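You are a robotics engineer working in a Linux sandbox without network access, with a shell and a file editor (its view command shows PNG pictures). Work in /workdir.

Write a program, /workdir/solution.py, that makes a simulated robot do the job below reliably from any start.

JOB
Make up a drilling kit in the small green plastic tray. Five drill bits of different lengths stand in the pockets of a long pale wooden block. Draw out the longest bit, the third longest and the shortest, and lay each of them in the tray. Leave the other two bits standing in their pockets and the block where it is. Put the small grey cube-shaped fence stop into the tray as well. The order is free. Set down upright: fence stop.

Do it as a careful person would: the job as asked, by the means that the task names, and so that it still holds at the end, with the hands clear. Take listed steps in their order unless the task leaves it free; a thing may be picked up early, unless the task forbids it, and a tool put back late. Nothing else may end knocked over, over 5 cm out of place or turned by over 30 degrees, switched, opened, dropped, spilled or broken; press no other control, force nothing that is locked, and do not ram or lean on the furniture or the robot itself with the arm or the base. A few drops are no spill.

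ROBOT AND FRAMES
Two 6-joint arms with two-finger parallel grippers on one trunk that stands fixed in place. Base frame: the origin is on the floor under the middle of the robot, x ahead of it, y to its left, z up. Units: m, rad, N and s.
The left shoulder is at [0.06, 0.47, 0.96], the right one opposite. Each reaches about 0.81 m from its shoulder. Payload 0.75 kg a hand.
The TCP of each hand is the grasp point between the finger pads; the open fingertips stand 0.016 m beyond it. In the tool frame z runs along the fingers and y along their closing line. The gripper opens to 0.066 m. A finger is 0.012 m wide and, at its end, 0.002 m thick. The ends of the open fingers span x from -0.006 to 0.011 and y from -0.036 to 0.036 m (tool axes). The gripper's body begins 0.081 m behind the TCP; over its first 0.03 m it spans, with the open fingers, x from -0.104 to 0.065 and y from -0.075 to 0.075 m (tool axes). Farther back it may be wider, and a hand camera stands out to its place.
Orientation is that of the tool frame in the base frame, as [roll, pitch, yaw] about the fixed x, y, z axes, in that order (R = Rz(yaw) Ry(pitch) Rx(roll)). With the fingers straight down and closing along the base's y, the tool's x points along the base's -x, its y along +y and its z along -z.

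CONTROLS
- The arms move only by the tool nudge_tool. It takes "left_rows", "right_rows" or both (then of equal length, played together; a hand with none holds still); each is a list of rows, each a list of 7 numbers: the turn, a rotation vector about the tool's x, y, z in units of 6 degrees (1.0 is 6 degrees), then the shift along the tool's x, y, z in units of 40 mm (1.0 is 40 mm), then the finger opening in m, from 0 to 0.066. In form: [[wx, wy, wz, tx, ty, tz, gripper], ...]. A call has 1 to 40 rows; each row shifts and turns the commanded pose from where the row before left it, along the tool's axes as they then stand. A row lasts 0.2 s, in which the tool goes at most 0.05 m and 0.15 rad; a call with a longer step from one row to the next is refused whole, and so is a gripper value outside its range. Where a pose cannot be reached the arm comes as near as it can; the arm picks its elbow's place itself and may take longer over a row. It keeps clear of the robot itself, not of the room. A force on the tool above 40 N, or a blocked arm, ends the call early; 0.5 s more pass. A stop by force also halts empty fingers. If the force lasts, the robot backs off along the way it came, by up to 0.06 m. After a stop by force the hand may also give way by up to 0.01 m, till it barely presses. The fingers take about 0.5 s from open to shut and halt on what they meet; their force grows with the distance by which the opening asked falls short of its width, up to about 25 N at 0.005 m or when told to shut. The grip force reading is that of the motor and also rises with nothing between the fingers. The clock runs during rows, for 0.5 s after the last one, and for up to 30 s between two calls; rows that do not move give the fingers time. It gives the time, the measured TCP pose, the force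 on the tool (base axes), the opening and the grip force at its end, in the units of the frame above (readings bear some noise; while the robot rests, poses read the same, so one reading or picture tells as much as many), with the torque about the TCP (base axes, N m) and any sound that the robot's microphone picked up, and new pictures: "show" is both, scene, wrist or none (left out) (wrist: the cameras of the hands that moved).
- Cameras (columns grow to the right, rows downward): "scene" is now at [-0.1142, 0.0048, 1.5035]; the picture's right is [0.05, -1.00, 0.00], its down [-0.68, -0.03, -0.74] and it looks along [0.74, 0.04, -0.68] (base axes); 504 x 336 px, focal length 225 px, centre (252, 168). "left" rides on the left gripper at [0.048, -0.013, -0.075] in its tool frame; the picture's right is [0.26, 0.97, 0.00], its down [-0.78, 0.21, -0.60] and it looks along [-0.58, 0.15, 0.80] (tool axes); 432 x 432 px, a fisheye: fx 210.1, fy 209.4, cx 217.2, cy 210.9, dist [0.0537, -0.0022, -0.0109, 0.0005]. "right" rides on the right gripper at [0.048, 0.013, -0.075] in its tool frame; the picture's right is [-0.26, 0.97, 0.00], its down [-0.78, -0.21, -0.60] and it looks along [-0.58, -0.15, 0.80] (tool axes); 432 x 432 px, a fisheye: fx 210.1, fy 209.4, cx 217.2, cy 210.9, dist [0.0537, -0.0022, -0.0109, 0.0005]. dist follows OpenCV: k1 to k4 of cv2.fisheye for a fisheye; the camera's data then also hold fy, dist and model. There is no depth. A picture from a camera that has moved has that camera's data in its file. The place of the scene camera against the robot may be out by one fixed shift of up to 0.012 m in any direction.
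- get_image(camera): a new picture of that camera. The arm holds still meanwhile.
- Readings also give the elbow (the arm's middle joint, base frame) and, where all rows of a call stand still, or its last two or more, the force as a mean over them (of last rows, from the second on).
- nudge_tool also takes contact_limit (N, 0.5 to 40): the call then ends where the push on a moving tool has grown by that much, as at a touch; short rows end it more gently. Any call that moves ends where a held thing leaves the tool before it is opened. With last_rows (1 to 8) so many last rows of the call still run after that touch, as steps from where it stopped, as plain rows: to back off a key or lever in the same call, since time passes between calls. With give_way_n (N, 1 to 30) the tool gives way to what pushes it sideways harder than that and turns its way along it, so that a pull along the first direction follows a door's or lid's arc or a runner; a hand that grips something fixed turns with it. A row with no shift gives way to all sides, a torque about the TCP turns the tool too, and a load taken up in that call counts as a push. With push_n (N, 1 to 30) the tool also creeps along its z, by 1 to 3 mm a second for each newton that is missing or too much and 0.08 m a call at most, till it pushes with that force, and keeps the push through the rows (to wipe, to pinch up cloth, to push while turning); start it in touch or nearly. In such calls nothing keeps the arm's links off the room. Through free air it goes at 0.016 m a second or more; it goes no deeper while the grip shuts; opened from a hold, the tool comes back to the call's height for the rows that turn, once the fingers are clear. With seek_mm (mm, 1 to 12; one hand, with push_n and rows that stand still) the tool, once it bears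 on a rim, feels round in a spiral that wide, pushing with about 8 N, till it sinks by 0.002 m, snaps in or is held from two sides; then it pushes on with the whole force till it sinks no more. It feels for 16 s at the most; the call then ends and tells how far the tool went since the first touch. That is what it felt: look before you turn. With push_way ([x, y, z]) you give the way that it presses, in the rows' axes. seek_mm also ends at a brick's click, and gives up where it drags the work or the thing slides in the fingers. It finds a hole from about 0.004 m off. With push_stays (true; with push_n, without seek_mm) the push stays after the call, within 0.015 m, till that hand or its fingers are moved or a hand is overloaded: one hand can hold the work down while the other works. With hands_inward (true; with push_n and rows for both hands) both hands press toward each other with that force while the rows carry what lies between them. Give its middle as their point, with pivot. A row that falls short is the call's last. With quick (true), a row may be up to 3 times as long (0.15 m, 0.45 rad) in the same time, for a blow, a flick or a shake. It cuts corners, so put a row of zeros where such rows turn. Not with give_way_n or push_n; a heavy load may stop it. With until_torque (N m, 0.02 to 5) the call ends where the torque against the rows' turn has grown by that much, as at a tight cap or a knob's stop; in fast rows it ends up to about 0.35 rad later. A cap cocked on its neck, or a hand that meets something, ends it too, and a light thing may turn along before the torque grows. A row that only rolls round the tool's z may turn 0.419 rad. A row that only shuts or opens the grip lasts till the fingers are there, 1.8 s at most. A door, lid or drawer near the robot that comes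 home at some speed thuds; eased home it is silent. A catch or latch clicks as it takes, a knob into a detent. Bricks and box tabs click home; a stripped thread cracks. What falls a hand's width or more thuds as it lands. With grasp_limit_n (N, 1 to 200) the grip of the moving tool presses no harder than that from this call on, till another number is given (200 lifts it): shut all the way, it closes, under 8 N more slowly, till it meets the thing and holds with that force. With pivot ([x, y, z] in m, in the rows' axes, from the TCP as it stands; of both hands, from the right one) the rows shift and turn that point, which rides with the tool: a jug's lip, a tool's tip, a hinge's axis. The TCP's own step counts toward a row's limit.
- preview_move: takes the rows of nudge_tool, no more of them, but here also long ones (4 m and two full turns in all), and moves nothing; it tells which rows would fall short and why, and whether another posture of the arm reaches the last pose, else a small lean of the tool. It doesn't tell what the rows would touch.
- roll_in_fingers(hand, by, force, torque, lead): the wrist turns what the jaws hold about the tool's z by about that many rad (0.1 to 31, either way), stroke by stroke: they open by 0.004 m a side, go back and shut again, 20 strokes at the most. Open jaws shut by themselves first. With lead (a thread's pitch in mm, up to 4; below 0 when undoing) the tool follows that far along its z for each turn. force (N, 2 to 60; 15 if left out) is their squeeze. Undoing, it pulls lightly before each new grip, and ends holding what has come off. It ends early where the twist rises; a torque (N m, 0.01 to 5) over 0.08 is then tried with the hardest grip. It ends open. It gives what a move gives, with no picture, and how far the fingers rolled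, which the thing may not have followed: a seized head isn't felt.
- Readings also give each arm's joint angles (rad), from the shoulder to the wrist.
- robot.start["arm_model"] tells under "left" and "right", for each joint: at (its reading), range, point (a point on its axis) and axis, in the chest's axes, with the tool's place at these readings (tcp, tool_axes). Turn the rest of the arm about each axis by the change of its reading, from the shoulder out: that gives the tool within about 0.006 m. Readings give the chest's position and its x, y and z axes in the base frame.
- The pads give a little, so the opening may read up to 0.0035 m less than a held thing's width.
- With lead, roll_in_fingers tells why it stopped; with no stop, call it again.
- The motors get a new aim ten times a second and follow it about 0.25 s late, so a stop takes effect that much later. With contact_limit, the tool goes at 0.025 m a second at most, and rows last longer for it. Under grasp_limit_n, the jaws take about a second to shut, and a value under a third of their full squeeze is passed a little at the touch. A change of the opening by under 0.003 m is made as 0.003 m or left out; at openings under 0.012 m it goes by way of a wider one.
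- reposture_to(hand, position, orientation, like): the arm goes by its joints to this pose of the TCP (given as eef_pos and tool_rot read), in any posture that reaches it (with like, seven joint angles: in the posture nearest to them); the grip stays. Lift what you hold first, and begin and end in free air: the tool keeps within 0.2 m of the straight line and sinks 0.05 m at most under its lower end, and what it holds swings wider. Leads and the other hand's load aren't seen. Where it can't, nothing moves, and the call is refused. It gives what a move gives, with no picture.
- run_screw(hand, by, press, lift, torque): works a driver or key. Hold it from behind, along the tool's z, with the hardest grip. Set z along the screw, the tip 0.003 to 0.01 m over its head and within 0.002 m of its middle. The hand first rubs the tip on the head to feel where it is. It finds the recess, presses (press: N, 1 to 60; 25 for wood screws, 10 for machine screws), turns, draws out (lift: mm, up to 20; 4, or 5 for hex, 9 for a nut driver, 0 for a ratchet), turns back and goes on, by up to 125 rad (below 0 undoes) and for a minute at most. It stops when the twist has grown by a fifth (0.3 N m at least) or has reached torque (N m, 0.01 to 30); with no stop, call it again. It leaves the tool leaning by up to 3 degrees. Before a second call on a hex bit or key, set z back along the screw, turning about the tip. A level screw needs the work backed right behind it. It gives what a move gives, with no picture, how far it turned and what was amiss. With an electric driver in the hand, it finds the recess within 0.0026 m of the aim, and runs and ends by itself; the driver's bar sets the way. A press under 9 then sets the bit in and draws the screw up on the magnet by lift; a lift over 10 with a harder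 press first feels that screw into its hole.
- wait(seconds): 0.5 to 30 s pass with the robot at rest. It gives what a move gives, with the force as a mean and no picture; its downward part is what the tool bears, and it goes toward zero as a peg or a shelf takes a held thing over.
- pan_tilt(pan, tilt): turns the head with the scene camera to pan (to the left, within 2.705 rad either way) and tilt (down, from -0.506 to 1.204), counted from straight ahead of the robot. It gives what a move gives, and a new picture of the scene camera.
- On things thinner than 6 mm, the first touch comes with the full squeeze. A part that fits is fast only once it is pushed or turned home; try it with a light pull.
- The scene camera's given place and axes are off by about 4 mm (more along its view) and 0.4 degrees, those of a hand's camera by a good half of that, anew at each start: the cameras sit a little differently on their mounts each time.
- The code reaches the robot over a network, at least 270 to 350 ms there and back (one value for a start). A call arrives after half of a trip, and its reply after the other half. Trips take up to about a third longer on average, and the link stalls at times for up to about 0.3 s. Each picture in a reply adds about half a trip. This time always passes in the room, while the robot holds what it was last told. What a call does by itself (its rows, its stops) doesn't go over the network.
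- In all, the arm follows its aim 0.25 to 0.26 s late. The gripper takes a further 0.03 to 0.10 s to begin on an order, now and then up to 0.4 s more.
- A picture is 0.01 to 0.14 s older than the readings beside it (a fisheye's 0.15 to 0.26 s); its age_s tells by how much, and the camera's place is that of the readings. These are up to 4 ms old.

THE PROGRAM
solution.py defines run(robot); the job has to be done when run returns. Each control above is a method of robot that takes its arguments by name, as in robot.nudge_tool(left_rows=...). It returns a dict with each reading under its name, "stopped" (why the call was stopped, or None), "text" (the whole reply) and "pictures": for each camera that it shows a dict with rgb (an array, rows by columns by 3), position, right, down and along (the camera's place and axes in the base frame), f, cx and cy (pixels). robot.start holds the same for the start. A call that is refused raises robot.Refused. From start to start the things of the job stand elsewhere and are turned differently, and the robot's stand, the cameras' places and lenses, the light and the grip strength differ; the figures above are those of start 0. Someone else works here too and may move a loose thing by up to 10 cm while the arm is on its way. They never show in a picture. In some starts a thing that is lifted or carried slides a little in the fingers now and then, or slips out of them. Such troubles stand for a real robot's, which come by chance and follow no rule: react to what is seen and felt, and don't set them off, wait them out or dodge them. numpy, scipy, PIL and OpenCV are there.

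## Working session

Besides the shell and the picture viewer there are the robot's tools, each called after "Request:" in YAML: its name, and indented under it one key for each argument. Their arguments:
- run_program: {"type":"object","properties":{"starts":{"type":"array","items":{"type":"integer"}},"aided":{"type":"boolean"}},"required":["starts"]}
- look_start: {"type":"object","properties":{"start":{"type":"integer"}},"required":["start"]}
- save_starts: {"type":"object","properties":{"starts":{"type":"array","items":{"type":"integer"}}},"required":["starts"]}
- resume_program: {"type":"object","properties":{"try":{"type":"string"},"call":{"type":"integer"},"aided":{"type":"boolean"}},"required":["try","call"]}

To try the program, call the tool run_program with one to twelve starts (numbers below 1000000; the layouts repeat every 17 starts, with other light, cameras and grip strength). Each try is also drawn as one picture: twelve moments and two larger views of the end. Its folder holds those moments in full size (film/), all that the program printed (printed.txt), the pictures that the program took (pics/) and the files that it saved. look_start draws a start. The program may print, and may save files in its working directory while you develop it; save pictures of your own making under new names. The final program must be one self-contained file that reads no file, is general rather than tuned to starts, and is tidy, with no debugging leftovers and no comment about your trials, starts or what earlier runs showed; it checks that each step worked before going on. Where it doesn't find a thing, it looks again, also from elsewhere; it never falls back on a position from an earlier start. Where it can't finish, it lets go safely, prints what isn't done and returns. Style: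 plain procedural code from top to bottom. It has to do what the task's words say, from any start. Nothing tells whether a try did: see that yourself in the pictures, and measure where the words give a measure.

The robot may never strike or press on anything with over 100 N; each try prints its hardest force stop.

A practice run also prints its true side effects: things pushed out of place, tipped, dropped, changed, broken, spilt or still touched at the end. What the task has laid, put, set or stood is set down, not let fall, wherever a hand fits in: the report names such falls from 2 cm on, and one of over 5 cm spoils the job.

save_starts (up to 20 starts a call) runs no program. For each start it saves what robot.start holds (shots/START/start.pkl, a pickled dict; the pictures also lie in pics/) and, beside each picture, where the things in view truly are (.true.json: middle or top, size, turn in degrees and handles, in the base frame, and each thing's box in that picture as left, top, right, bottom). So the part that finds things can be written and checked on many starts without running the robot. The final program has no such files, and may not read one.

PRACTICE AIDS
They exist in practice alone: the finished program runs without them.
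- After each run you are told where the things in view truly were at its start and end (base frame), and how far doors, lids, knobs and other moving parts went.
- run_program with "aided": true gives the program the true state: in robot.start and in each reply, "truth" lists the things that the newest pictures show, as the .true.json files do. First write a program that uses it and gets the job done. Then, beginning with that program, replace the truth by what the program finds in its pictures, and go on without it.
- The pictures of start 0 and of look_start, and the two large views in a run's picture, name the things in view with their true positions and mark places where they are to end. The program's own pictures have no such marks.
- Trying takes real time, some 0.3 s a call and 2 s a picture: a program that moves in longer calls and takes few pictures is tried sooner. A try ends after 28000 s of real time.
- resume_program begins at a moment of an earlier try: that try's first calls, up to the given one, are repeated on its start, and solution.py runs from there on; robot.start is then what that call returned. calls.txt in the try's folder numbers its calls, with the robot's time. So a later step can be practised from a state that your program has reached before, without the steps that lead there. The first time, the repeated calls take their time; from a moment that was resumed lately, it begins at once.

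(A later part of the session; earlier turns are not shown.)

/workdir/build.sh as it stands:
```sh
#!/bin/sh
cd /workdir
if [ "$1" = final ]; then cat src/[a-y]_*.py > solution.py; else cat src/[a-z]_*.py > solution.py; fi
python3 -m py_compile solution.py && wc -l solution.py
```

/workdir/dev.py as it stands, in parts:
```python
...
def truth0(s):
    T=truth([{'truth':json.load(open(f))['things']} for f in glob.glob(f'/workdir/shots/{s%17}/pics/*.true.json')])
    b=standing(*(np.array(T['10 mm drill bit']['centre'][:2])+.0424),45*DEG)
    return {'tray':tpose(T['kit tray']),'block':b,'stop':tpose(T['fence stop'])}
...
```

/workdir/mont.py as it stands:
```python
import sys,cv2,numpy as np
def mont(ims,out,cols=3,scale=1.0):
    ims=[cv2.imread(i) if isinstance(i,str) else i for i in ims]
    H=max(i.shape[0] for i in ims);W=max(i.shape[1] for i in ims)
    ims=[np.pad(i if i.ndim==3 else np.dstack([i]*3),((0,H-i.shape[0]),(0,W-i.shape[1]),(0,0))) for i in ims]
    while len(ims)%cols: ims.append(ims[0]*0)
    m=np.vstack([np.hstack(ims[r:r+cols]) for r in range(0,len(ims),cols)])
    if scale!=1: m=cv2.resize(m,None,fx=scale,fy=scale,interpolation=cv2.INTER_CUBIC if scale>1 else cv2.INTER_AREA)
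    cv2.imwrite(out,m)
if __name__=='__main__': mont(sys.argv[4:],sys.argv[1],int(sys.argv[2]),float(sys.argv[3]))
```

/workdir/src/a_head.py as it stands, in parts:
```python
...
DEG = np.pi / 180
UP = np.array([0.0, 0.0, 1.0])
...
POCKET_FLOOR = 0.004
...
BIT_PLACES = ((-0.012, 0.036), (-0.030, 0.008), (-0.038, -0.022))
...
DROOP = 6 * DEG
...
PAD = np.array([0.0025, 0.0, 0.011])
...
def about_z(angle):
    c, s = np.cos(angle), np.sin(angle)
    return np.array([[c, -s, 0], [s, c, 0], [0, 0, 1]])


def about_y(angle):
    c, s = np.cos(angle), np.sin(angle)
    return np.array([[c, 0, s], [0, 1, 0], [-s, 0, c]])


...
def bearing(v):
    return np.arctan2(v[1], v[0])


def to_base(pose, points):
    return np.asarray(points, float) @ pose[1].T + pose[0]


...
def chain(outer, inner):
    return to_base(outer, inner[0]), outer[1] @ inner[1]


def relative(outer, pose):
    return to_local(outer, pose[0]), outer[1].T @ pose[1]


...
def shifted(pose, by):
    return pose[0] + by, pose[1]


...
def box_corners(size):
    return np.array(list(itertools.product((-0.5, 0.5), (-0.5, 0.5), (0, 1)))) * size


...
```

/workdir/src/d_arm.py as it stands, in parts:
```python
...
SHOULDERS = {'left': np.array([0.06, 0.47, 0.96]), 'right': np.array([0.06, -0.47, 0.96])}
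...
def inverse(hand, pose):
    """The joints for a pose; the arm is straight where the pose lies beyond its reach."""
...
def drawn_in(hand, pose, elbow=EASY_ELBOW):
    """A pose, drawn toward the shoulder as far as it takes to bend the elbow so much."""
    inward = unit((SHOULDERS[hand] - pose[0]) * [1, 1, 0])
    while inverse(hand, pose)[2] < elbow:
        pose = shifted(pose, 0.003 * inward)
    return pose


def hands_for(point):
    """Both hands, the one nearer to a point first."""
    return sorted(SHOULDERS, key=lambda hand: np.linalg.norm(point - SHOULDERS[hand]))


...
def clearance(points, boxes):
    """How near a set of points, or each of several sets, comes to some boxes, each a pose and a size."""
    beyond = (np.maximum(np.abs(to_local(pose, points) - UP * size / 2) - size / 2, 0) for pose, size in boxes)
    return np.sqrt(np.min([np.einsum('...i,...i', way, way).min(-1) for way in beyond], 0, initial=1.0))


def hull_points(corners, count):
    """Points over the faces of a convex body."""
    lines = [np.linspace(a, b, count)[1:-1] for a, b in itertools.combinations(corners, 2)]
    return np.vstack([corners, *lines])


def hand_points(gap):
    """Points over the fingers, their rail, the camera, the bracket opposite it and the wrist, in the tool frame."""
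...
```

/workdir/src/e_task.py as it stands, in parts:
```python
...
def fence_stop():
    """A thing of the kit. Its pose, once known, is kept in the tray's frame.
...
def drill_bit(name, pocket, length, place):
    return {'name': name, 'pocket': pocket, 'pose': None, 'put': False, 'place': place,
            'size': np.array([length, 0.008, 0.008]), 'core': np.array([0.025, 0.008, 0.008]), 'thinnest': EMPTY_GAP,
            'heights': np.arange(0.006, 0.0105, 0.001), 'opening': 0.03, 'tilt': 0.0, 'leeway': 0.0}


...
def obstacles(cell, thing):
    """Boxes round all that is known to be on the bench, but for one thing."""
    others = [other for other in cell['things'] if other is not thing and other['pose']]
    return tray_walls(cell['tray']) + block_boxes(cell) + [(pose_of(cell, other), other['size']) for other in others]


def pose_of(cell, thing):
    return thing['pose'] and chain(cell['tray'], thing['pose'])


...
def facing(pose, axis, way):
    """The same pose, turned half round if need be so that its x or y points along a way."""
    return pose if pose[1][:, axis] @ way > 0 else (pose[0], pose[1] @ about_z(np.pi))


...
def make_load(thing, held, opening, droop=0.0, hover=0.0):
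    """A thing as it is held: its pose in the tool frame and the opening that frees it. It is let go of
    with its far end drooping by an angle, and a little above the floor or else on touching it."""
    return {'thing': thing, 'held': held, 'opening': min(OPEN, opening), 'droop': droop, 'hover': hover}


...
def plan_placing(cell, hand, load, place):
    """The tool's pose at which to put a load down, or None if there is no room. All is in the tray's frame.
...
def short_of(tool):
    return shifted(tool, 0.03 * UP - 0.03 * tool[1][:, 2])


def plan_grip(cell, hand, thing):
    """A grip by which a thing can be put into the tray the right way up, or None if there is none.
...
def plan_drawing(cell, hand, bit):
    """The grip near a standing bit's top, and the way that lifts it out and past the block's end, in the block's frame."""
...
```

```bash
cd /workdir && sed -n 1,330p src/e_task.py
```

```text
# ---------------------------------------------------------------- what is on the bench

def fence_stop():
    """A thing of the kit. Its pose, once known, is kept in the tray's frame.

    size is the box that holds it and core the part of that which has to pass between the fingers.
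    It is picked up by the pads at one of some heights, from an opening, best at a tilt,
    and with the hand keeping some leeway from the floor.
    """
    return {'name': 'fence stop', 'pocket': None, 'pose': None, 'put': False, 'place': STOP_PLACE,
            'size': STOP_SIZE + [0, 2 * KNOB_LENGTH, 0], 'core': STOP_SIZE, 'thinnest': STOP_SIZE[1] - 0.005,
            'heights': KNOB_HEIGHT + np.array([0, 0.006, 0.011]), 'opening': OPEN, 'tilt': 25 * DEG, 'leeway': 0.006}


def drill_bit(name, pocket, length, place):
    return {'name': name, 'pocket': pocket, 'pose': None, 'put': False, 'place': place,
            'size': np.array([length, 0.008, 0.008]), 'core': np.array([0.025, 0.008, 0.008]), 'thinnest': EMPTY_GAP,
            'heights': np.arange(0.006, 0.0105, 0.001), 'opening': 0.03, 'tilt': 0.0, 'leeway': 0.0}


def tray_walls(tray):
    """The tray's walls as boxes, each a pose and a size."""
    middle, thickness = (TRAY_SIZE[:2] + TRAY_INSIDE) / 4, (TRAY_SIZE[:2] - TRAY_INSIDE) / 2
    return [(shifted(tray, side * middle[axis] * tray[1][:, axis]),
             np.where(np.arange(3) == axis, thickness[axis], TRAY_SIZE)) for axis in (0, 1) for side in (-1, 1)]


def block_boxes(cell):
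    """Boxes round the block and the bits that stand in it."""
    if cell['block'] is None:
        return []
    return [(cell['block'], BLOCK_SIZE)] + [
        (chain(cell['block'], (np.array([POCKETS_X[pocket], 0, 0]), np.eye(3))), np.array([0.02, 0.02, length + 0.012]))
        for pocket, (length, _) in cell['standing'].items()]


def obstacles(cell, thing):
    """Boxes round all that is known to be on the bench, but for one thing."""
    others = [other for other in cell['things'] if other is not thing and other['pose']]
    return tray_walls(cell['tray']) + block_boxes(cell) + [(pose_of(cell, other), other['size']) for other in others]


def pose_of(cell, thing):
    return thing['pose'] and chain(cell['tray'], thing['pose'])


def is_over_tray(point):
    """Whether a point in the tray's frame lies within its walls."""
    return np.all(np.abs(point[..., :2]) < TRAY_INSIDE / 2, -1)


def is_in_place(thing):
    return thing['put'] and is_upright(thing['pose']) and is_over_tray(thing['pose'][0])


def cheapest(options):
    """The best of some pairs of a cost and a choice; None if no cost is finite."""
    return min([(np.inf, None), *options], key=lambda option: option[0])[1]


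def facing(pose, axis, way):
    """The same pose, turned half round if need be so that its x or y points along a way."""
    return pose if pose[1][:, axis] @ way > 0 else (pose[0], pose[1] @ about_z(np.pi))


# ---------------------------------------------------------------- looking for things

def guesses(cell, last_seen, spotter):
    """Where a thing may be: where it was last seen, then wherever the scene camera shows its like."""
    if last_seen:
        yield last_seen
    for pan, tilt in ((0, 0.75), (-0.4, 0.65), (0.4, 0.65), (0, 0.95)):
        park_both(cell)
        cell['reply'] = cell['robot'].pan_tilt(pan=pan, tilt=tilt)
        yield from spotter(make_view(cell['reply']['pictures']['scene']))


def look_at(cell, hand, point, distance, least_tilt=35):
    """Bring a hand's camera before a point on the bench. Gives its picture, or None if the point is too far."""
    options = []
    for farther, tilt in grid([0, 0.04, 0.08], np.arange(least_tilt, 66, 5) * DEG):
        axes = pointing(bearing(point - SHOULDERS[hand]), tilt)
        pose = point - (distance + farther) * axes[:, 2], axes
        if clearance(to_base(pose, hand_points(OPEN)), block_boxes(cell)) > 0.03:
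            options.append((tilt + 10 * farther + strain(cell, hand, pose), pose))
    pose = cheapest(options)
    if pose is None:
        return None
    go_over(cell, hand, pose)
    if not cell[hand]['load']:
        set_gap(cell, hand, OPEN)
    return look(cell, hand)


def find_tray(cell, hand):
    """Find the tray with a hand's camera. Gives the picture."""
    for guess in guesses(cell, cell['tray'], spot_trays):
        view = look_at(cell, hand, guess[0], 0.17)
        tray = view and fit_tray(view, facing(guess, 0, guess[0]), 0.036, 0.12)
        if tray:
            cell['tray'], cell['tray seen by'] = level_by(cell, hand, view, tray), hand
            return view
    raise Trouble('the tray is not to be found')


def know_tray(cell, hand):
    """Each arm has its own error, so the tray counts as known only to the hand that saw it last."""
    if cell['tray seen by'] != hand:
        find_tray(cell, hand)


def find_block(cell):
    """Look at the block's row and note the length and the lean of each bit in it. Gives the hand that looked."""
    for guess in guesses(cell, cell['block'], spot_blocks):
        hand = hands_for(guess[0])[0]
        guess = facing(guess, 1, guess[0] - SHOULDERS[hand])
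        for height, reach in ((0.135, 0.04), (0.155, 0.1), (0.12, 0.04)):
            axes = guess[1] @ pointing(np.pi / 2, 47 * DEG)
            pose = guess[0] + height * UP - 0.11 * axes[:, 2], axes
            if strain(cell, hand, pose) > 1:
                continue
            go_over(cell, hand, pose)
            set_gap(cell, hand, OPEN)
            view = look(cell, hand)
            block = fit_block(view, guess, None, reach)
            if block:
                bits = [standing_bit(view, block, pocket) for pocket in range(len(POCKETS_X))]
                cell['block'] = guess = level_by(cell, hand, view, block)
                if all(length is not None for length, _ in bits):
                    cell['standing'] = {pocket: bit for pocket, bit in enumerate(bits) if bit[0] > 0}
                    return hand
    raise Trouble('the block with the bits is not to be found')


def rank_bits(cell):
    """The pockets and lengths of the five bits, the longest first."""
    find_block(cell)
    ranked = sorted(((pocket, length) for pocket, (length, _) in cell['standing'].items()), key=lambda bit: -bit[1])
    if len(ranked) != 5 or min(a[1] - b[1] for a, b in zip(ranked, ranked[1:])) < 0.002:
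        raise Trouble('the block does not show five bits of different lengths')
    return ranked


def past_walls(cell, view, point):
    """The same view without those of the tray's walls that stand between the camera and a point."""
    for pose, size in tray_walls(cell['tray']):
        if np.prod(to_local(pose, [view['pose'][0], point])[:, size.argmin()]) < 0:
            view = hide(view, to_base(pose, box_corners(size)))
    return view


def find_stop(cell, stop, hand):
    """Find the stop with a hand's camera, the nearer one if none is named. Gives that hand."""
    for guess in guesses(cell, pose_of(cell, stop), spot_stops):
        looker, point = hand or hands_for(guess[0])[0], to_base(guess, STOP_MIDDLE)
        know_tray(cell, looker)
        for _ in range(3):
            point[2] = BENCH_Z + 0.003
            view = look_at(cell, looker, point + 0.02 * UP, 0.14)
            pose = view and fit_stop(past_walls(cell, view, point), point)
            if pose is None:
                break
            expected, point = point, to_base(pose, STOP_MIDDLE)
            if np.linalg.norm((point - expected)[:2]) < 0.035:
                if clearance([point], [(cell['tray'], TRAY_SIZE)]) < 0.07:
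                    cell['tray'] = fit_tray(view, cell['tray'], 0.024) or cell['tray']
                if not is_upright(pose):
                    wall, size = min(tray_walls(cell['tray']), key=lambda box: clearance([point], [box]))
                    across = wall[1][:, size.argmin()]
                    pose = right_way_up(view, pose, 4 * UP + np.sign(across @ (point - wall[0])) * across)
                stop['pose'] = relative(cell['tray'], pose)
                return looker
    raise Trouble('the fence stop is not to be found')


def see_bit(cell, view, bit, point, reach):
    """A bit that lies within reach of a point, clear of all else that is known; or None."""
    for pose, size in obstacles(cell, bit):
        view = hide(view, to_base(pose, box_corners(size)), 2)
    floor = cell['tray'][0][2] + (TRAY_FLOOR if is_over_tray(to_local(cell['tray'], point)) else 0.001)
    pose, mark = fit_lying_bit(view, np.append(point[:2], floor + 0.004), reach, bit['size'][0])
    return shifted(pose, -0.004 * UP) if mark > 0.5 else None


def find_bit(cell, bit, hand):
    """Find a bit that is out of its pocket: where it was last known to be, in the tray or round the block."""
    hand = hand or hands_for(cell['block'][0])[0]
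    view = find_tray(cell, hand)
    last = pose_of(cell, bit) or cell['block']
    pose = see_bit(cell, view, bit, last[0], 0.015) if bit['put'] else None
    for point in (last[0], cell['tray'][0], *to_base(cell['block'], grid([0, -0.12, 0.12], [0.08, -0.04], [0]))):
        if pose:
            break
        view = look_at(cell, hand, point, 0.15, 15)
        pose = view and see_bit(cell, view, bit, point, 0.12)
    if pose is None:
        raise Trouble(f"the {bit['name']} is not to be found")
    bit['pose'] = relative(cell['tray'], pose)
    return hand


def find(cell, thing, hand=None):
    return (find_stop if thing['pocket'] is None else find_bit)(cell, thing, hand)


def see_again(cell, view, thing):
    """Whether a picture shows a thing close to where it was last seen; its pose is brought up to date."""
    last = pose_of(cell, thing)
    if thing['pocket'] is None:
        pose = refit_stop(past_walls(cell, view, last[0]), last)
    else:
        pose = see_bit(cell, view, thing, last[0], 0.015)
    if pose:
        thing['pose'] = relative(cell['tray'], facing(pose, 0, last[1][:, 0]))
    return pose is not None


# ---------------------------------------------------------------- putting down

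def make_load(thing, held, opening, droop=0.0, hover=0.0):
    """A thing as it is held: its pose in the tool frame and the opening that frees it. It is let go of
    with its far end drooping by an angle, and a little above the floor or else on touching it."""
    return {'thing': thing, 'held': held, 'opening': min(OPEN, opening), 'droop': droop, 'hover': hover}


def strain_over(cell, hand, place, tilt):
    """Roughly how stretched an arm is over a place in the tray, with its fingers at some tilt."""
    point = to_base(cell['tray'], [*place, OVER_RIM + 0.02])
    return min(1.5, strain(cell, hand, (point, pointing(bearing(point - SHOULDERS[hand]), tilt))))


def plan_placing(cell, hand, load, place):
    """The tool's pose at which to put a load down, or None if there is no room. All is in the tray's frame.

    The load is tried round a place, turned every way, for a pose in which it and the hand keep clear of all else.
    """
    def effort(placing):
        tool = chain(cell['tray'], chain(placing, level))
        if clearance(to_base(tool, shape), block_boxes(cell)) < 0.01:
            return np.inf
        return strain(cell, hand, tool, shifted(tool, OVER_RIM * UP))

    level, shape = tool_for((np.zeros(3), about_y(load['droop'])), load['held']), hand_points(load['opening'])
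    body = to_base(chain(level, load['held']), hull_points(box_corners(load['thing']['size']), 8))
    points = np.vstack([body, to_base(level, shape)])
    lift = (TRAY_FLOOR + load['hover'] - points[:, 2].min()) * UP
    level, points = shifted(level, lift), points[points[:, 2] + lift[2] < 0.05] + lift
    boxes = [(relative(cell['tray'], pose), size) for pose, size in obstacles(cell, load['thing'])]
    outward, place = unit(-to_local(cell['tray'], SHOULDERS[hand]) * [1, 1, 0]), np.append(place[:2], 0)
    for step in (0.004, 0.012):
        shifts = grid(span(7 * step, step), span(5 * step, step), [0])
        shifts = shifts[is_over_tray(place + shifts) == is_over_tray(place)]
        options = []
        for axes in map(about_z, np.arange(0, 360, 5) * DEG):
            rooms = clearance((place + shifts)[:, None] + points @ axes.T, boxes)
            astray = np.abs(shifts[:, 0]) + np.abs(shifts[:, 1:2] + body @ axes[1]).mean(1)
            costs = 100 * astray - 1000 * np.minimum(rooms, 0.008) - outward @ axes @ level[1][:, 2]
            options += [(costs[i] + 1.5 * effort((place + shifts[i], axes)), chain((place + shifts[i], axes), level))
                        for i in np.argsort(costs)[:12] if rooms[i] > 0.003]
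        if cheapest(options):
            return cheapest(options)
    return None


def carry_over(cell, hand, place):
    """Carry a hand's load to above a free spot at a place. Gives the tool's pose for putting it down there."""
    spot = plan_placing(cell, hand, cell[hand]['load'], place)
    if spot is None:
        raise Trouble(f"there is no room for the {cell[hand]['load']['thing']['name']}")
    over, tool = chain(cell['tray'], shifted(spot, OVER_RIM * UP)), hand_pose(cell, hand)
    travel(cell, hand, drawn_in(hand, (np.append(over[0][:2], max(over[0][2], tool[0][2])), tool[1])), over)
    return spot


def set_down(cell, hand, spot):
    """Lower a hand's load, let go of it and draw the hand up."""
    load, down = cell[hand]['load'], chain(cell['tray'], spot)
    move_to(cell, hand, shifted(down, 0.045 * UP), shifted(down, 0.008 * UP), pace=0.008)
    if load['hover']:
        travel(cell, hand, down, pace=0.004)
    else:
        touch_down(cell, hand, down)
    position, axes = chain(spot, load['held'])
    load['thing'].update(pose=(np.append(position[:2], TRAY_FLOOR), about_z(bearing(axes[:, 0]))), put=True)
    cell[hand]['load'] = None
    set_gap(cell, hand, load['opening'])
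    rise(cell, hand, down[0][2] + 0.07)


def put_in_tray(cell, hand):
    """Put a hand's load into the tray, after a look from above it that shows the tray still to be there."""
    spot = carry_over(cell, hand, cell[hand]['load']['thing']['place'])
    view = look(cell, hand)
    tray = fit_tray(view, cell['tray'])
    if tray is None:
        find_tray(cell, hand)
        go_over(cell, hand, chain(cell['tray'], shifted(spot, OVER_RIM * UP)))
        view = look(cell, hand)
        tray = fit_tray(view, cell['tray'])
    if tray:
        cell['tray'] = level_by(cell, hand, view, tray)
    set_down(cell, hand, spot)


# ---------------------------------------------------------------- picking up

def grasp(cell, hand, thing):
    """Shut the fingers on a thing. Gives the width that they hold; if that can't be the thing's, they open again."""
    opening, width = cell[hand]['gap'], set_gap(cell, hand, 0.0)
    if thing['thinnest'] < width < opening - 0.003:
        thing.update(pose=None, put=False, home=to_base(hand_pose(cell, hand), PAD))
        return width
    set_gap(cell, hand, opening)
    return None


def short_of(tool):
    return shifted(tool, 0.03 * UP - 0.03 * tool[1][:, 2])


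def plan_grip(cell, hand, thing):
    """A grip by which a thing can be put into the tray the right way up, or None if there is none.

    Gives the tool's pose in the thing's frame, and the thing's pose in the tool frame once the pads have
    squared it. Grips that are square, low, roomy and easy on the arm come first.
    """
    pose, shape, others = pose_of(cell, thing), hand_points(thing['opening']), obstacles(cell, thing)
    floor, outward = to_base(pose, box_corners(thing['core']))[:, 2].min(), unit(pose[0] - SHOULDERS[hand])
```

```bash
cd /workdir && sed -n 331,800p src/e_task.py; cat src/z_dev.py
```

```text
    skews = span(40 if is_upright(pose) else 0, 10) * DEG
    options = []
    for side, skew, tilt, height in grid(np.arange(4) * np.pi / 2, skews, span(65, 5) * DEG, thing['heights']):
        square, axes = pointing(side, tilt), pointing(side + skew, tilt)
        grip = height * UP - axes @ PAD, axes
        tool = chain(pose, grip)
        if thing['core'] @ np.abs(axes[:, 1]) > thing['opening'] - 0.007:
            continue
        effort = strain(cell, hand, tool, short_of(tool), shifted(tool, 0.02 * UP))
        if effort == np.inf or min(to_base(grip, shape)[:, 2].min(), to_base(tool, shape)[:, 2].min() - floor) < thing['leeway']:
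            continue
        way_in = [tool, short_of(tool), drawn_in(hand, shifted(short_of(tool), 0.05 * UP))]
        room = clearance(np.vstack([to_base(stage, shape) for stage in way_in]), others)
        if room > 0.002:
            cost = abs(tilt - thing['tilt']) + 3 * abs(skew) + 30 * height + 300 * max(0, 0.008 - room)
            cost += 0.6 * (effort + strain_over(cell, hand, thing['place'], abs(tilt))) - 0.3 * tool[1][:, 2] @ outward
            options.append((cost, (side, tilt, height), grip, relative((height * UP - square @ PAD, square), ORIGIN)))
    tried = set()
    for _, hold, grip, held in sorted(options, key=lambda option: option[0]):
        if hold not in tried and len(tried) < 12:
            tried.add(hold)
            if plan_placing(cell, hand, make_load(thing, held, thing['opening'] - 0.006), thing['place']):
                return grip, held
    return None


def pick_up(cell, thing):
    """Find a thing that stands or lies on the bench or in the tray, grip it and lift it. Gives the hand."""
    hand = find(cell, thing)
    plan = plan_grip(cell, hand, thing)
    if plan is None and plan_grip(cell, other_hand(hand), thing):
        hand = find(cell, thing, other_hand(hand))
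        plan = plan_grip(cell, hand, thing)
    if plan is None:
        raise Trouble(f"the {thing['name']} cannot be gripped where it is")
    grip, held = plan
    tool = chain(pose_of(cell, thing), grip)
    go_over(cell, hand, short_of(tool))
    set_gap(cell, hand, thing['opening'])
    for _ in range(4):
        move_to(cell, hand, short_of(tool), pace=0.012)
        if not see_again(cell, look(cell, hand), thing):
            raise Trouble(f"the {thing['name']} is no longer where it was")
        expected, tool = tool, chain(pose_of(cell, thing), grip)
        if np.linalg.norm(tool[0] - expected[0]) < 0.004:
            break
    if thing['leeway']:
        move_to(cell, hand, tool, pace=0.008)
    else:
        move_to(cell, hand, shifted(tool, 0.008 * UP), pace=0.008)
        touch_down(cell, hand, tool)
    width = grasp(cell, hand, thing)
    if width is None:
        raise Trouble(f"the fingers have missed the {thing['name']}")
    cell[hand]['load'] = make_load(thing, held, width + 0.01)
    by_block = clearance([tool[0]], block_boxes(cell)) < 0.06
    rise(cell, hand, tool[0][2] + (BITS_TOP + 0.02 if by_block else OVER_RIM))
    return hand


# ---------------------------------------------------------------- drawing a bit

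def see_block(cell, hand, reach):
    upright = [pocket for pocket, (_, lean) in cell['standing'].items() if abs(lean) < 0.07]
    view = look(cell, hand)
    block = fit_block(view, cell['block'], upright, reach)
    if block is None:
        raise Trouble('the block does not show in the hand camera')
    cell['block'] = level_by(cell, hand, view, block)


def move_by_block(cell, hand, *poses, **how):
    move_to(cell, hand, *[chain(cell['block'], pose) for pose in poses], **how)


def settle_by_block(cell, hand, pose):
    """Move and look in turn till the camera shows the tool at a pose in the block's frame."""
    for _ in range(5):
        move_by_block(cell, hand, pose, pace=0.008, within=0.0012)
        see_block(cell, hand, 0.009)
        if np.all(np.abs(to_local(cell['block'], hand_pose(cell, hand)[0]) - pose[0]) < [0.002, 0.003, 0.005]):
            return
    raise Trouble('the hand does not come to rest before the bit')


def plan_drawing(cell, hand, bit):
    """The grip near a standing bit's top, and the way that lifts it out and past the block's end, in the block's frame."""
    foot, gripped = np.array([POCKETS_X[bit['pocket']], 0, POCKET_FLOOR]), bit['size'][0] - 0.03
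    others = [length for pocket, (length, _) in cell['standing'].items() if pocket != bit['pocket']]
    height = max(POCKET_FLOOR + max(others, default=0) + 0.032, TRAY_SIZE[2] + 0.034 + gripped)
    end = np.copysign(BLOCK_SIZE[0] / 2, to_local(cell['block'], cell['tray'][0])[0])
    options = []
    for tilt in np.arange(45, 60, 2) * DEG:
        axes = pointing(np.pi / 2, tilt)
        grip = foot + gripped * UP - axes @ PAD, axes
        away = [(np.array([x, grip[0][1] + y, height]), axes) for x, y in ((foot[0], 0), (foot[0], 0.025), (end, 0.025))]
        effort = strain(cell, hand, *[chain(cell['block'], pose) for pose in (grip, *away)])
        effort = max(effort, strain_over(cell, hand, (-0.045, 0), np.pi / 2 - DROOP - tilt))
        options.append((tilt + effort, (grip, away)))
    if cheapest(options) is None:
        raise Trouble(f"the {bit['name']} is out of reach")
    return cheapest(options)


def draw_out(cell, hand, bit):
    """Grip a standing bit and draw it out. One that leans across the row is felt for farther off and nearer by."""
    length, lean = bit['size'][0], cell['standing'][bit['pocket']][1]
    grip, away = plan_drawing(cell, hand, bit)
    before = shifted(grip, [0, -0.03, 0.012])
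    set_gap(cell, hand, AJAR + min(0.012, abs(lean) * length))
    move_by_block(cell, hand, shifted(before, [0, -0.025, 0.06]), shifted(before, [0, -0.025, 0.015]), within=0.005)
    see_block(cell, hand, 0.018)
    settle_by_block(cell, hand, before)
    for deeper in (0, 0.009, -0.009):
        settle_by_block(cell, hand, shifted(grip, [0, deeper, 0]))
        tool = relative(cell['block'], hand_pose(cell, hand))
        width = grasp(cell, hand, bit)
        if width:
            break
    else:
        raise Trouble(f"the fingers have missed the {bit['name']}")
    del cell['standing'][bit['pocket']]
    bit['home'] = to_base(cell['block'], [0, 0.07, 0])
    pose = np.array([tool[0][0], deeper + 0.004, POCKET_FLOOR + length / 2]), about_z(-np.pi / 2) @ about_y(np.pi / 2)
    cell[hand]['load'] = make_load(bit, relative(tool, pose), width + 0.0115, DROOP, 0.003)
    move_by_block(cell, hand, shifted(tool, 0.028 * UP), pace=0.005, within=0.004)
    move_by_block(cell, hand, *away, pace=0.012, within=0.006)


# ---------------------------------------------------------------- the job

def loaded_hand(cell):
    """The hand that still holds something from a step that was cut short, lifted clear; or None."""
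    for hand in SHOULDERS:
        if cell[hand]['load']:
            rise(cell, hand, BENCH_Z + BITS_TOP + cell[hand]['load']['thing']['size'][0])
            return hand
    return None


def take(cell, thing):
    """Get a thing into a hand, from its pocket or from wherever it is. Gives the hand."""
    if thing['pocket'] is not None:
        know_tray(cell, hands_for(cell['block'][0])[0])
        hand = find_block(cell)
        if thing['pocket'] in cell['standing']:
            draw_out(cell, hand, thing)
            return hand
    return pick_up(cell, thing)


def bring(cell, thing):
    """Put a thing into the tray, unless that is done, and see that it rests there as it should."""
    if not thing['put']:
        put_in_tray(cell, loaded_hand(cell) or take(cell, thing))
    find(cell, thing)
    thing['put'] = is_in_place(thing)
    if not thing['put']:
        raise Trouble(f"the {thing['name']} does not rest in the tray as it should")
    return True


def let_go(cell):
    """Put down what a hand still holds, on the bench near where it came from."""
    hand = loaded_hand(cell)
    if hand:
        thing = cell[hand]['load']['thing']
        set_down(cell, hand, carry_over(cell, hand, to_local(cell['tray'], thing['home'])))
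    return True


def not_showing(cell, things):
    """Those of some things that one more look into the tray doesn't show in their places."""
    view = find_tray(cell, cell['tray seen by'])
    return [thing for thing in things if not see_again(cell, view, thing)]


def persist(cell, step, *details):
    """Do a step, anew after each trouble. Gives its result, or None if it never worked."""
    for _ in range(6):
        try:
            return step(cell, *details)
        except (Trouble, cell['robot'].Refused) as trouble:
            print(f'Trouble: {trouble}.')
    return None


def bring_each(cell, things):
    """Bring some things into the tray. Gives those with which that didn't work."""
    failed = []
    for thing in things:
        busy = any(cell[hand]['load'] for hand in SHOULDERS)
        if busy or not persist(cell, bring, thing):
            failed.append(thing)
            persist(cell, let_go)
    return failed


def run(robot):
    cell = {'robot': robot, 'reply': robot.start, 'tray': None, 'tray seen by': None, 'block': None,
            'standing': {pocket: (BITS_TOP, 0.0) for pocket in range(len(POCKETS_X))}, 'things': [fence_stop()]}
    for hand in SHOULDERS:
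        cell[hand] = {'aim': read_joints(cell, hand), 'ways': np.zeros(6), 'offsets': np.zeros(6), 'mount': None,
                      'gap': OPEN, 'load': None}
    ranked = persist(cell, rank_bits) or []
    for name, bit, place in zip(('longest bit', 'third longest bit', 'shortest bit'), ranked[::2], BIT_PLACES):
        cell['things'].append(drill_bit(name, *bit, place))

    failed = [thing['name'] for thing in bring_each(cell, cell['things'])]
    done = [thing for thing in cell['things'] if thing['name'] not in failed]
    if done:
        failed += [thing['name'] for thing in bring_each(cell, persist(cell, not_showing, done) or [])]

    undone = [f'the {name} is not known to rest in the tray as it should' for name in failed]
    if not ranked:
        undone.append('the bits could not be told apart, so none was drawn')
    elif not persist(cell, find_block) or any(pocket not in cell['standing'] for pocket, _ in ranked[1::2]):
        undone.append('the other two bits are not known to stand in their pockets')
    persist(cell, park_both)
    print('Not done: ' + '; '.join(undone) + '.' if undone else 'The kit is made up.')


# ================================================================ development only
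import pickle, sys, copy, time as _time, traceback
np.set_printoptions(precision=1, suppress=True, linewidth=200)
_LOG = []
def _where():
    f = sys._getframe(2); out = []
    while f is not None and f.f_code.co_name != '_run':
        if f.f_code.co_name not in ('play', 'wrapped', 'run', '<listcomp>'): out.append(f'{f.f_code.co_name}:{f.f_lineno}')
        if f.f_code.co_name == 'run': break
        f = f.f_back
    return out[::-1]
class _Robot:
    def __init__(self, robot):
        self.robot = robot; self.start = robot.start; self.Refused = robot.Refused
    def __getattr__(self, name):
        def call(**k):
            f = sys._getframe(1)
            while f is not None and 'cell' not in f.f_locals: f = f.f_back
            state = copy.deepcopy({a: b for a, b in f.f_locals['cell'].items() if a not in ('robot', 'reply') and not a.startswith('view')}) if f else None
            r = getattr(self.robot, name)(**k)
            _LOG.append({'name': name, 'args': k, 'reply': r, 'where': _where(), 'cell': state, 'notes': []})
            if r.get('stopped'): print('call', len(_LOG), 'STOPPED', r['stopped'], _LOG[-1]['where'])
            return r
        return call
def _watch(name, keep):
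    inner = globals()[name]
    def wrapped(*a, **k):
        t = _time.time(); n = len(_LOG)
        try:
            out = inner(*a, **k)
        finally:
            pass
        if _LOG: _LOG[-1]['notes'].append((name, keep(a, k, out), round(_time.time() - t, 2)))
        return out
    globals()[name] = wrapped
for _n in ('fit_stop', 'fit_block', 'fit_tray', 'standing_bit', 'level_by', 'plan_grip', 'refit_stop', 'right_way_up', 'plan_placing', 'fit_held_bit', 'fit_lying_bit', 'fit_held_stop'):
    if _n in globals(): _watch(_n, lambda a, k, out: out)
_watch('travel', lambda a, k, out: (a[1], a[-1], hand_pose(a[0], a[1])))
_watch('refine', lambda a, k, out: (int(out[1].sum()), round(float(out[1].mean()), 2) if len(out[1]) else 0))
_run = run
def run(robot):
    try:
        _run(_Robot(robot))
    except Exception:
        traceback.print_exc(file=sys.stdout)
    finally:
        print('calls', len(_LOG), 'pictures', sum(len(e['reply'].get('pictures') or {}) for e in _LOG))
        pickle.dump(_LOG, open('log.pkl', 'wb'))
```

```bash
cd /workdir && cat t27.py; echo ------; cat dev.py; echo -----; cat show.py; echo -----; cat t58.py; echo ----; cat t57.py; echo ----; cat mkexp.py; echo ---; cat pics.py; ls runs | tail -30
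```

```text
from dev import *
for k in map(int,sys.argv[1:]):
    T=truth0(k)
    c={'tray':facing_away(T['tray'],0,ORIGIN[0]),'block':facing_away(T['block'],1,SHOULDERS['left']),'stop':T['stop'],'kit':{},'standing':{1:(.084,0),2:(.09,0),3:(.096,0),4:(.108,0),5:(.12,0)}}
    for h in SHOULDERS: c[h]={'offsets':np.zeros(6)}
    t=time.time(); g=plan_stop_grip(c,'right'); load=stop_load(relative(g,ORIGIN),.05 if abs(g[1][0,1])>.7 else .041); spot=plan_placing(c,'right',load); th=chain(spot,load['held'])
    c['kit']['stop']=th,load['size']; hd=bearing(g[1][:,2])/DEG
    out=f'{k} {time.time()-t:.1f}s tilt {np.arccos(-g[1][2,2])/DEG:.0f} skew {(hd+45)%90-45:.0f} h {to_base(g,PAD)[2]:.3f} elb {inverse("right",over_stop(chain(c["stop"],g)))[2]/DEG:.0f} {inverse("right",chain(c["tray"],shifted(spot,.055*UP)))[2]/DEG:.0f} stop {th[0][:2]*1000} hd {bearing(spot[1][:,2])/DEG:.0f}'
    for (pocket,length,width),place in zip(((5,.12,.01),(3,.096,.006),(1,.084,.004)),BIT_PLACES):
        foot=np.array([POCKETS_X[pocket],0,POCKET_FLOOR]); grip,away=plan_drawing(c,'left',pocket); tilt=np.arccos(-grip[1][2,2]); del c['standing'][pocket]
        bit=foot+[0,width/2,length/2],about_z(-np.pi/2)@about_y(np.pi/2)
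        load=bit_load(relative(grip,bit),length,width,place,6*DEG); t=time.time(); spot=plan_placing(c,'left',load)
        if spot is None: out+=' | NONE'; continue
        th=chain(spot,load['held']); pts=np.vstack([to_base(th,hull_points(box_corners(load['size']),6)),to_base(spot,hand_points(load['opening']))])
        room=clearance(pts,tray_walls(ORIGIN)+list(c['kit'].values()))
        over=chain(c['tray'],shifted(spot,.055*UP)); tool=chain(c['block'],away[-1]); unt=np.append(over[0][:2],max(over[0][2],tool[0][2])),tool[1]
        out+=f' | t{tilt/DEG:.0f} e{min(inverse("left",chain(c["block"],p))[2] for p in away)/DEG:.0f} {th[0][:2]*1000} {bearing(th[1][:,0])/DEG:.0f} room {room*1000:.0f} e{inverse("left",over)[2]/DEG:.0f} in{np.linalg.norm(drawn_in("left",unt)[0]-unt[0])*1000:.0f}'
        c['kit'][pocket]=(th[0]*[1,1,0]+.004*UP,about_z(bearing(th[1][:,0]))),load['size']
    print(out)
------
import pickle,glob,time,json,sys,os
for f in sorted(glob.glob('/workdir/src/[a-y]_*.py')): exec(compile(open(f).read(),f,'exec'))
from mont import mont
np.set_printoptions(precision=1,suppress=True,linewidth=190)
def tool_of(r,h): return np.array(r[h+'_eef_pos']),Rotation.from_euler('xyz',r[h+'_tool_rot']).as_matrix()
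def truth(rs):
    T={}
    for r in rs:
        for t in r.get('truth',[]):
            if 'centre' in t: T[t['name']]=t
    return T
def tpose(t): return standing(t['centre'][0],t['centre'][1],t['yaw']*DEG)
def perr(p,q):
    if p is None: return 'None'
    w=turn_between(q[1],p[1])
    if abs(w[2])>np.pi/2: w=turn_between(q[1],p[1]@about_z(np.pi))
    return f'{(p[0]-q[0])*1000} {w/DEG}'
def canvas(v,k=2): return cv2.resize(np.clip(v['rgb'][:,:,::-1],0,255).astype(np.uint8),None,fx=k,fy=k,interpolation=cv2.INTER_CUBIC)
def dots(im,v,P,col=(0,0,255),k=2):
    for p in project(v,P): cv2.circle(im,tuple(((p+.5)*k).astype(int)),1,col,-1)
def rundir(s,run=None):
    return sorted(glob.glob(f'/workdir/runs/{run or "*"}_start{s}'))[-1]
def log(s,run=None): return pickle.load(open(rundir(s,run)+'/log.pkl','rb'))
def truth0(s):
    T=truth([{'truth':json.load(open(f))['things']} for f in glob.glob(f'/workdir/shots/{s%17}/pics/*.true.json')])
    b=standing(*(np.array(T['10 mm drill bit']['centre'][:2])+.0424),45*DEG)
    return {'tray':tpose(T['kit tray']),'block':b,'stop':tpose(T['fence stop'])}
class Replay:
    def __init__(s,r): s.r=r
    def __getattr__(s,n): return lambda **k: s.r
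def hand_of(e): return 'left' if 'left_rows' in e['args'] else 'right' if 'right_rows' in e['args'] else e['args'].get('hand')
def relook(e):
    import copy
    c=copy.deepcopy(e['cell']); c['robot']=Replay(e['reply']); c['reply']=e['reply']; h=hand_of(e)
    return c,h,look(c,h)
def pic(e,label=None):
    p=list(e['reply']['pictures'].values())[0]; im=np.ascontiguousarray(np.asarray(p['rgb'])[:,:,::-1]).astype(np.uint8)
    if label: cv2.putText(im,label,(4,im.shape[0]-8),0,0.5,(0,255,255),1)
    return im
def edges(size,n=25):
    c=box_corners(size); return np.vstack([np.linspace(a,b,n) for a,b in itertools.combinations(c,2) if (np.abs(a-b)>1e-9).sum()==1])
def show_contours(v,contours,pose,k=2,base=None):
    im=canvas(v,k) if base is None else base
    for image,least,contour in contours:
        P,Tn=contour(to_local(pose,v['pose'][0])); W=to_base(pose,P)
        f,n,w=match_edges(v,image,W,Tn@pose[1].T,2,least); px=project(v,W); e=((px-f)*n).sum(1); seen=is_seen(v,px)
        for p,ee,ww,s in zip(px,e,w,seen):
            if s: cv2.circle(im,tuple(((p+.5)*k).astype(int)),2,(255,0,0) if ww<=.2 else (0,0,255) if abs(ee)>=1.3 else (0,255,255),-1)
    return im
-----
from dev import *
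def fmt(n):
    name,o,t=n
    if name=='travel': return f'miss{(o[2][0]-o[1][0])*1000}'
    if name=='refine': return f'r{o}'
    if name=='fit_lying_bit': return f'lying{o[0][0]*1000}{round(bearing(o[0][1][:,0])/DEG)} mark {o[1]:.2f}'
    if name=='fit_stop' and o is not None and np.shape(o[1])==(): return fmt((name,o[0],t))+f' m{o[1]:.2f}'
    if name.startswith('fit_') or name=='level_by':
        if o is None: return name+' None'
        if isinstance(o,tuple) and np.shape(o[1])==(3,3): return f'{name}{o[0]*1000}{round(bearing(o[1][:,0])/DEG)},{o[1][:2,2]/DEG}'
    if name.startswith('plan'): return name+(' None' if o is None else '')
    return f'{name} {o}'
if __name__=='__main__':
    L=log(int(sys.argv[1]),sys.argv[4] if len(sys.argv)>4 else None); a=int(sys.argv[2]) if len(sys.argv)>2 else 1; b=int(sys.argv[3]) if len(sys.argv)>3 else len(L)
    for i,e in enumerate(L,1):
        if not a<=i<=b: continue
        h=hand_of(e); r=e['reply']; w=[x for x in e['where'] if not x.startswith(('run','persist'))]
        notes=[n for n in e['notes']]
        rs=[n for n in notes if n[0]=='refine']; notes=[n for n in notes if n[0]!='refine']
        print(i,'>'.join(x.split(':')[0] if k else x for k,x in enumerate(w[-3:])),(f"g{r[h+'_finger_gap']*1000:.0f}" if h else ''),r['stopped'] or '',' '.join(fmt(n) for n in notes if n[0] not in ('plan_placing','standing_bit')),max([n[1] for n in rs[1:]]) if len(rs)>1 else '')
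-----
from dev import *
# report every move of things that should stay
for d in sorted(sum([glob.glob(f'runs/{r}_start*') for r in sys.argv[1:]],[])):
    s=int(d.split('start')[1]); L=pickle.load(open(d+'/log.pkl','rb')); last={}; out=[]
    for i,e in enumerate(L,1):
        for n,t in truth([e['reply']]).items():
            if not n.startswith(('8 mm','5 mm','kit tray','drill bit block')): continue
            if n in last and (np.linalg.norm(np.array(t['centre'])-last[n]['centre'])>0.0015 or abs(t.get('tilt',0)-last[n].get('tilt',0))>1):
                out.append(f"{i} {n[:9]} {'>'.join(w.split(':')[0] for w in e['where'][-3:])} {(np.array(t['centre'])-last[n]['centre'])*1000} tilt {t.get('tilt')}")
            last[n]=t
    if out: print(s,*out,sep=' | ')
----
from dev import *
for d in sorted(sum([glob.glob(f'runs/{r}_start*') for r in sys.argv[1:]],[])):
    s=int(d.split('start')[1]); L=pickle.load(open(d+'/log.pkl','rb')); prev=None; out=[]
    for i,e in enumerate(L,1):
        h=hand_of(e)
        if not h or not e['cell'][h]['load'] or e['cell'][h]['gap']>0: prev=None; continue
        T=truth([e['reply']]); tool=tool_of(e['reply'],h)
        c=[(np.linalg.norm(np.array(t['centre'])-tool[0]),n) for n,t in T.items() if 'mm' in n or 'stop' in n]
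        if not c: continue
        n='fence stop' if e['cell'][h]['load']['size'][2]>0.03 else {120:'10',96:'6',84:'4'}[min((120,96,84),key=lambda l:abs(l-e['cell'][h]['load']['size'][0]*1000))]+' mm drill bit'
        if n not in T: continue
        p=to_local(tool,T[n]['centre'])*1000
        if prev is not None and np.linalg.norm(p-prev)>3.5: out.append(f"{i} {n[:5]} {e['where'][-3].split(':')[0]}>{e['where'][-2].split(':')[0]} {p-prev}")
        prev=p
    T=truth([e['reply'] for e in L])
    print(s,'stop tilt',T['fence stop'].get('tilt'),T['fence stop'].get('foot_top_z'),[T[k].get('tilt') for k in sorted(T) if 'mm' in k],*out,sep=' | ')
----
# usage: mkexp.py START CALL body.py [run] : solution.py = sources + logged cell after CALL + body
import sys,pickle,glob
from dev import log
s,n=int(sys.argv[1]),int(sys.argv[2]); L=log(s,sys.argv[4] if len(sys.argv)>4 else None); cell=L[n]['cell']
src=''.join(open(f).read() for f in sorted(glob.glob('src/[a-y]_*.py')))
src+=f"\nimport pickle\ndef logged_cell(robot):\n    cell=pickle.loads(bytes.fromhex('{pickle.dumps(cell).hex()}')); cell.update(robot=robot,reply=robot.start); return cell\n"
src+=open(sys.argv[3]).read()+open('src/z_dev.py').read()
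open('solution.py','w').write(src)
---
from dev import *
s=int(sys.argv[1]); L=log(s,os.environ.get('RUN')); cols=int(sys.argv[2]); scale=float(sys.argv[3])
idx=[]
for a in sys.argv[4:]:
    if '-' in a: x,y=map(int,a.split('-')); idx+=range(x,min(y,len(L))+1)
    else: idx.append(int(a))
mont([pic(L[i-1],f"{i} {[w for w in L[i-1]['where'] if not w.startswith(('look:','see_'))][-1]}") for i in idx if L[i-1]['reply'].get('pictures')],'my/m.png',cols,scale)
008_start127
008_start128
008_start129
008_start130
012_start131
012_start132
012_start133
012_start134
012_start135
012_start136
012_start137
012_start139
012_start140
012_start141
012_start144
012_start146
013_start146
014_start146
015_start102
015_start135
015_start140
015_start144
015_start150
015_start151
015_start152
015_start153
015_start154
015_start155
015_start156
015_start157
```

```bash
cd /workdir && cat > t27.py <<'EOF'
from dev import *
def fresh(k):
    T=truth0(k)
    c={'tray':facing(T['tray'],0,T['tray'][0]),'block':facing(T['block'],1,T['block'][0]-SHOULDERS['left']),'standing':{1:(.084,0),2:(.09,0),3:(.096,0),4:(.108,0),5:(.12,0)}}
    for h in SHOULDERS: c[h]={'offsets':np.zeros(6),'load':None}
    stop=fence_stop(); stop['pose']=relative(c['tray'],T['stop']); c['things']=[stop]
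    for (pocket,length),place in zip(((5,.12),(3,.096),(1,.084)),BIT_PLACES): c['things'].append(drill_bit(str(length),pocket,length,place))
    return c
if __name__=='__main__':
  for k in map(int,sys.argv[1:]):
    c=fresh(k); stop=c['things'][0]; hand=hands_for(pose_of(c,stop)[0])[0]
    t=time.time(); g,held=plan_grip(c,hand,stop); t1=time.time()-t; tool=chain(pose_of(c,stop),g); stop['pose']=None
    load=make_load(stop,held,.059 if abs(g[1][0,1])>.7 else .051); t=time.time(); spot=plan_placing(c,hand,load,stop['place']); th=chain(spot,load['held'])
    stop['pose']=th; hd=bearing(g[1][:,2])/DEG
    out=f'{k} {hand[0]} {t1:.1f}s {time.time()-t:.1f}s tilt {np.arccos(-g[1][2,2])/DEG:.0f} skew {(hd+45)%90-45:.0f} h {to_base(g,PAD)[2]:.3f} elb {inverse(hand,short_of(tool))[2]/DEG:.0f} {inverse(hand,chain(c["tray"],shifted(spot,.055*UP)))[2]/DEG:.0f} stop {th[0][:3]*1000} hd {bearing(spot[1][:,2])/DEG:.0f}'
    for bit,width in zip(c['things'][1:],(.0086,.0046,.0025)):
        pocket,length=bit['pocket'],bit['size'][0]
        grip,away=plan_drawing(c,'left',bit); tilt=np.arccos(-grip[1][2,2]); del c['standing'][pocket]
        pose=np.array([grip[0][0],0.004,POCKET_FLOOR+length/2]),about_z(-np.pi/2)@about_y(np.pi/2)
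        load=make_load(bit,relative(grip,pose),width+.0115,DROOP,.003); t=time.time(); spot=plan_placing(c,'left',load,bit['place'])
        if spot is None: out+=' | NONE'; continue
        th=chain(spot,load['held']); pts=np.vstack([to_base(th,hull_points(box_corners(bit['size']),6)),to_base(spot,hand_points(load['opening']))])
        room=clearance(pts,[(relative(c['tray'],p),s) for p,s in obstacles(c,bit)])
        over=chain(c['tray'],shifted(spot,.055*UP)); tool=chain(c['block'],away[-1]); unt=np.append(over[0][:2],max(over[0][2],tool[0][2])),tool[1]
        out+=f' | {time.time()-t:.1f}s t{tilt/DEG:.0f} e{min(inverse("left",chain(c["block"],p))[2] for p in away)/DEG:.0f} {th[0][:2]*1000} {bearing(th[1][:,0])/DEG:.0f} room {room*1000:.0f} e{inverse("left",over)[2]/DEG:.0f} in{np.linalg.norm(drawn_in("left",unt)[0]-unt[0])*1000:.0f}'
        bit['pose']=(th[0]*[1,1,0]+.004*UP,about_z(bearing(th[1][:,0])))
    print(out,flush=True)
EOF
(OMP_NUM_THREADS=1 python3 t27.py 0 1 2 3 4 5 6 7 8 > my/o1.txt 2>&1 &  OMP_NUM_THREADS=1 python3 t27.py 9 10 11 12 13 14 15 16 > my/o2.txt 2>&1; wait); cat my/o1.txt my/o2.txt
```

```text
0 r 2.3s 1.8s tilt 45 skew -10 h 0.026 elb 50 113 stop [ 52. -22.   4.] hd 75 | 2.6s t45 e71 [-12.  32.] 5 room 11 e73 in0 | 3.1s t45 e70 [-30.   4.] 5 room 8 e73 in0 | 2.5s t45 e66 [-38. -26.] 0 room 7 e72 in0
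1 r 2.9s 1.6s tilt 25 skew 0 h 0.026 elb 87 96 stop [ 56. -26.   4.] hd 80 | 2.2s t45 e71 [-12.  32.] 5 room 11 e73 in0 | 2.2s t45 e70 [-30.   4.] 5 room 8 e73 in0 | 2.1s t45 e66 [-38. -26.] 0 room 7 e72 in0
2 r 2.2s 1.5s tilt 30 skew 0 h 0.026 elb 59 68 stop [ 52. -22.   4.] hd 65 | 1.7s t45 e66 [-12.  36.] 10 room 11 e78 in0 | 1.9s t45 e61 [-30.   4.] 5 room 8 e80 in0 | 2.1s t49 e56 [-38. -22.] 5 room 9 e75 in0
3 r 3.8s 1.9s tilt 25 skew 0 h 0.026 elb 72 83 stop [ 56. -26.   4.] hd 80 | 1.8s t45 e85 [-12.  32.] 5 room 11 e92 in0 | 1.9s t45 e83 [-30.   4.] 5 room 8 e92 in0 | 1.8s t45 e77 [-38. -26.] 0 room 7 e92 in0
4 r 2.3s 1.5s tilt 25 skew 0 h 0.026 elb 60 65 stop [ 56. -26.   4.] hd 80 | 1.7s t45 e66 [-12.  36.] 10 room 11 e78 in0 | 1.9s t45 e61 [-30.   4.] 5 room 8 e80 in0 | 2.0s t49 e56 [-38. -22.] 5 room 9 e75 in0
5 r 4.3s 1.5s tilt 25 skew 0 h 0.026 elb 84 94 stop [ 52. -22.   4.] hd 65 | 1.7s t45 e71 [-12.  32.] 5 room 11 e73 in0 | 2.1s t45 e70 [-30.   4.] 5 room 8 e73 in0 | 2.0s t45 e66 [-38. -26.] 0 room 7 e72 in0
6 r 2.8s 2.2s tilt 25 skew -0 h 0.026 elb 79 71 stop [ 56. -18.   4.] hd 170 | 1.8s t45 e86 [-12.  32.] 5 room 11 e89 in0 | 2.5s t45 e86 [-30.   4.] 5 room 8 e88 in0 | 2.0s t45 e82 [-38. -26.] 0 room 7 e87 in0
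7 r 2.5s 2.5s tilt 25 skew 0 h 0.026 elb 59 79 stop [ 52. -22.   4.] hd 65 | 2.5s t45 e70 [-12.  32.] 5 room 11 e77 in0 | 2.6s t45 e67 [-30.   4.] 5 room 8 e78 in0 | 2.5s t45 e59 [-38. -26.] 0 room 7 e77 in0
8 r 3.3s 2.3s tilt 45 skew 0 h 0.026 elb 54 111 stop [ 52. -22.   4.] hd 65 | 2.3s t45 e49 [-12.  32.] 5 room 11 e53 in3 | 2.9s t45 e49 [-30.   4.] 5 room 8 e53 in0 | 2.6s t47 e46 [-38. -26.] 0 room 9 e48 in0
9 r 5.0s 2.3s tilt 25 skew 0 h 0.026 elb 97 71 stop [ 56. -18.   4.] hd 170 | 2.3s t45 e86 [-12.  32.] 5 room 11 e89 in0 | 2.6s t45 e86 [-30.   4.] 5 room 8 e88 in0 | 2.5s t45 e82 [-38. -26.] 0 room 7 e87 in0
10 r 4.5s 2.0s tilt 25 skew 0 h 0.026 elb 70 80 stop [ 56. -26.   4.] hd 80 | 2.2s t47 e51 [-12.  36.] 5 room 8 e54 in0 | 2.2s t49 e51 [-30.   8.] 5 room 10 e52 in0 | 1.7s t51 e45 [-38. -22.] 5 room 12 e46 in0
11 r 2.2s 1.9s tilt 45 skew 0 h 0.026 elb 44 113 stop [ 52. -22.   4.] hd 75 | 1.8s t45 e71 [-12.  32.] 5 room 11 e73 in0 | 1.9s t45 e70 [-30.   4.] 5 room 8 e73 in0 | 2.1s t45 e66 [-38. -26.] 0 room 7 e72 in0
12 r 2.0s 1.9s tilt 40 skew -0 h 0.026 elb 56 118 stop [ 52. -22.   4.] hd 65 | 1.9s t45 e69 [-12.  32.] 5 room 11 e68 in0 | 1.9s t45 e70 [-30.   4.] 5 room 8 e66 in0 | 2.5s t45 e70 [-38. -26.] 0 room 7 e65 in0
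13 r 3.3s 2.6s tilt 45 skew -0 h 0.026 elb 58 85 stop [ 52. -22.   4.] hd 65 | 2.4s t49 e50 [-12.  36.] 10 room 13 e52 in0 | 2.6s t51 e47 [-30.   8.] 10 room 9 e51 in0 | 2.5s t55 e40 [-38. -22.] 10 room 12 e42 in0
14 r 2.9s 1.5s tilt 25 skew 0 h 0.026 elb 62 78 stop [ 52. -22.   4.] hd 65 | 2.0s t47 e51 [-12.  36.] 5 room 8 e54 in0 | 1.9s t49 e51 [-30.   8.] 5 room 10 e52 in0 | 1.8s t51 e45 [-38. -22.] 5 room 12 e46 in0
15 r 2.3s 1.6s tilt 25 skew -0 h 0.026 elb 55 79 stop [ 52. -22.   4.] hd 65 | 2.2s t45 e85 [-12.  32.] 5 room 11 e92 in0 | 2.4s t45 e83 [-30.   4.] 5 room 8 e92 in0 | 2.1s t45 e77 [-38. -26.] 0 room 7 e92 in0
16 r 2.2s 1.4s tilt 35 skew 0 h 0.037 elb 61 88 stop [ 52. -22.   4.] hd 65 | 1.7s t47 e51 [-12.  36.] 5 room 8 e54 in0 | 1.7s t49 e51 [-30.   8.] 5 room 10 e52 in0 | 1.6s t51 e45 [-38. -22.] 5 room 12 e46 in0
```

```bash
cd /workdir && ./build.sh
```

```text
1533 solution.py
```

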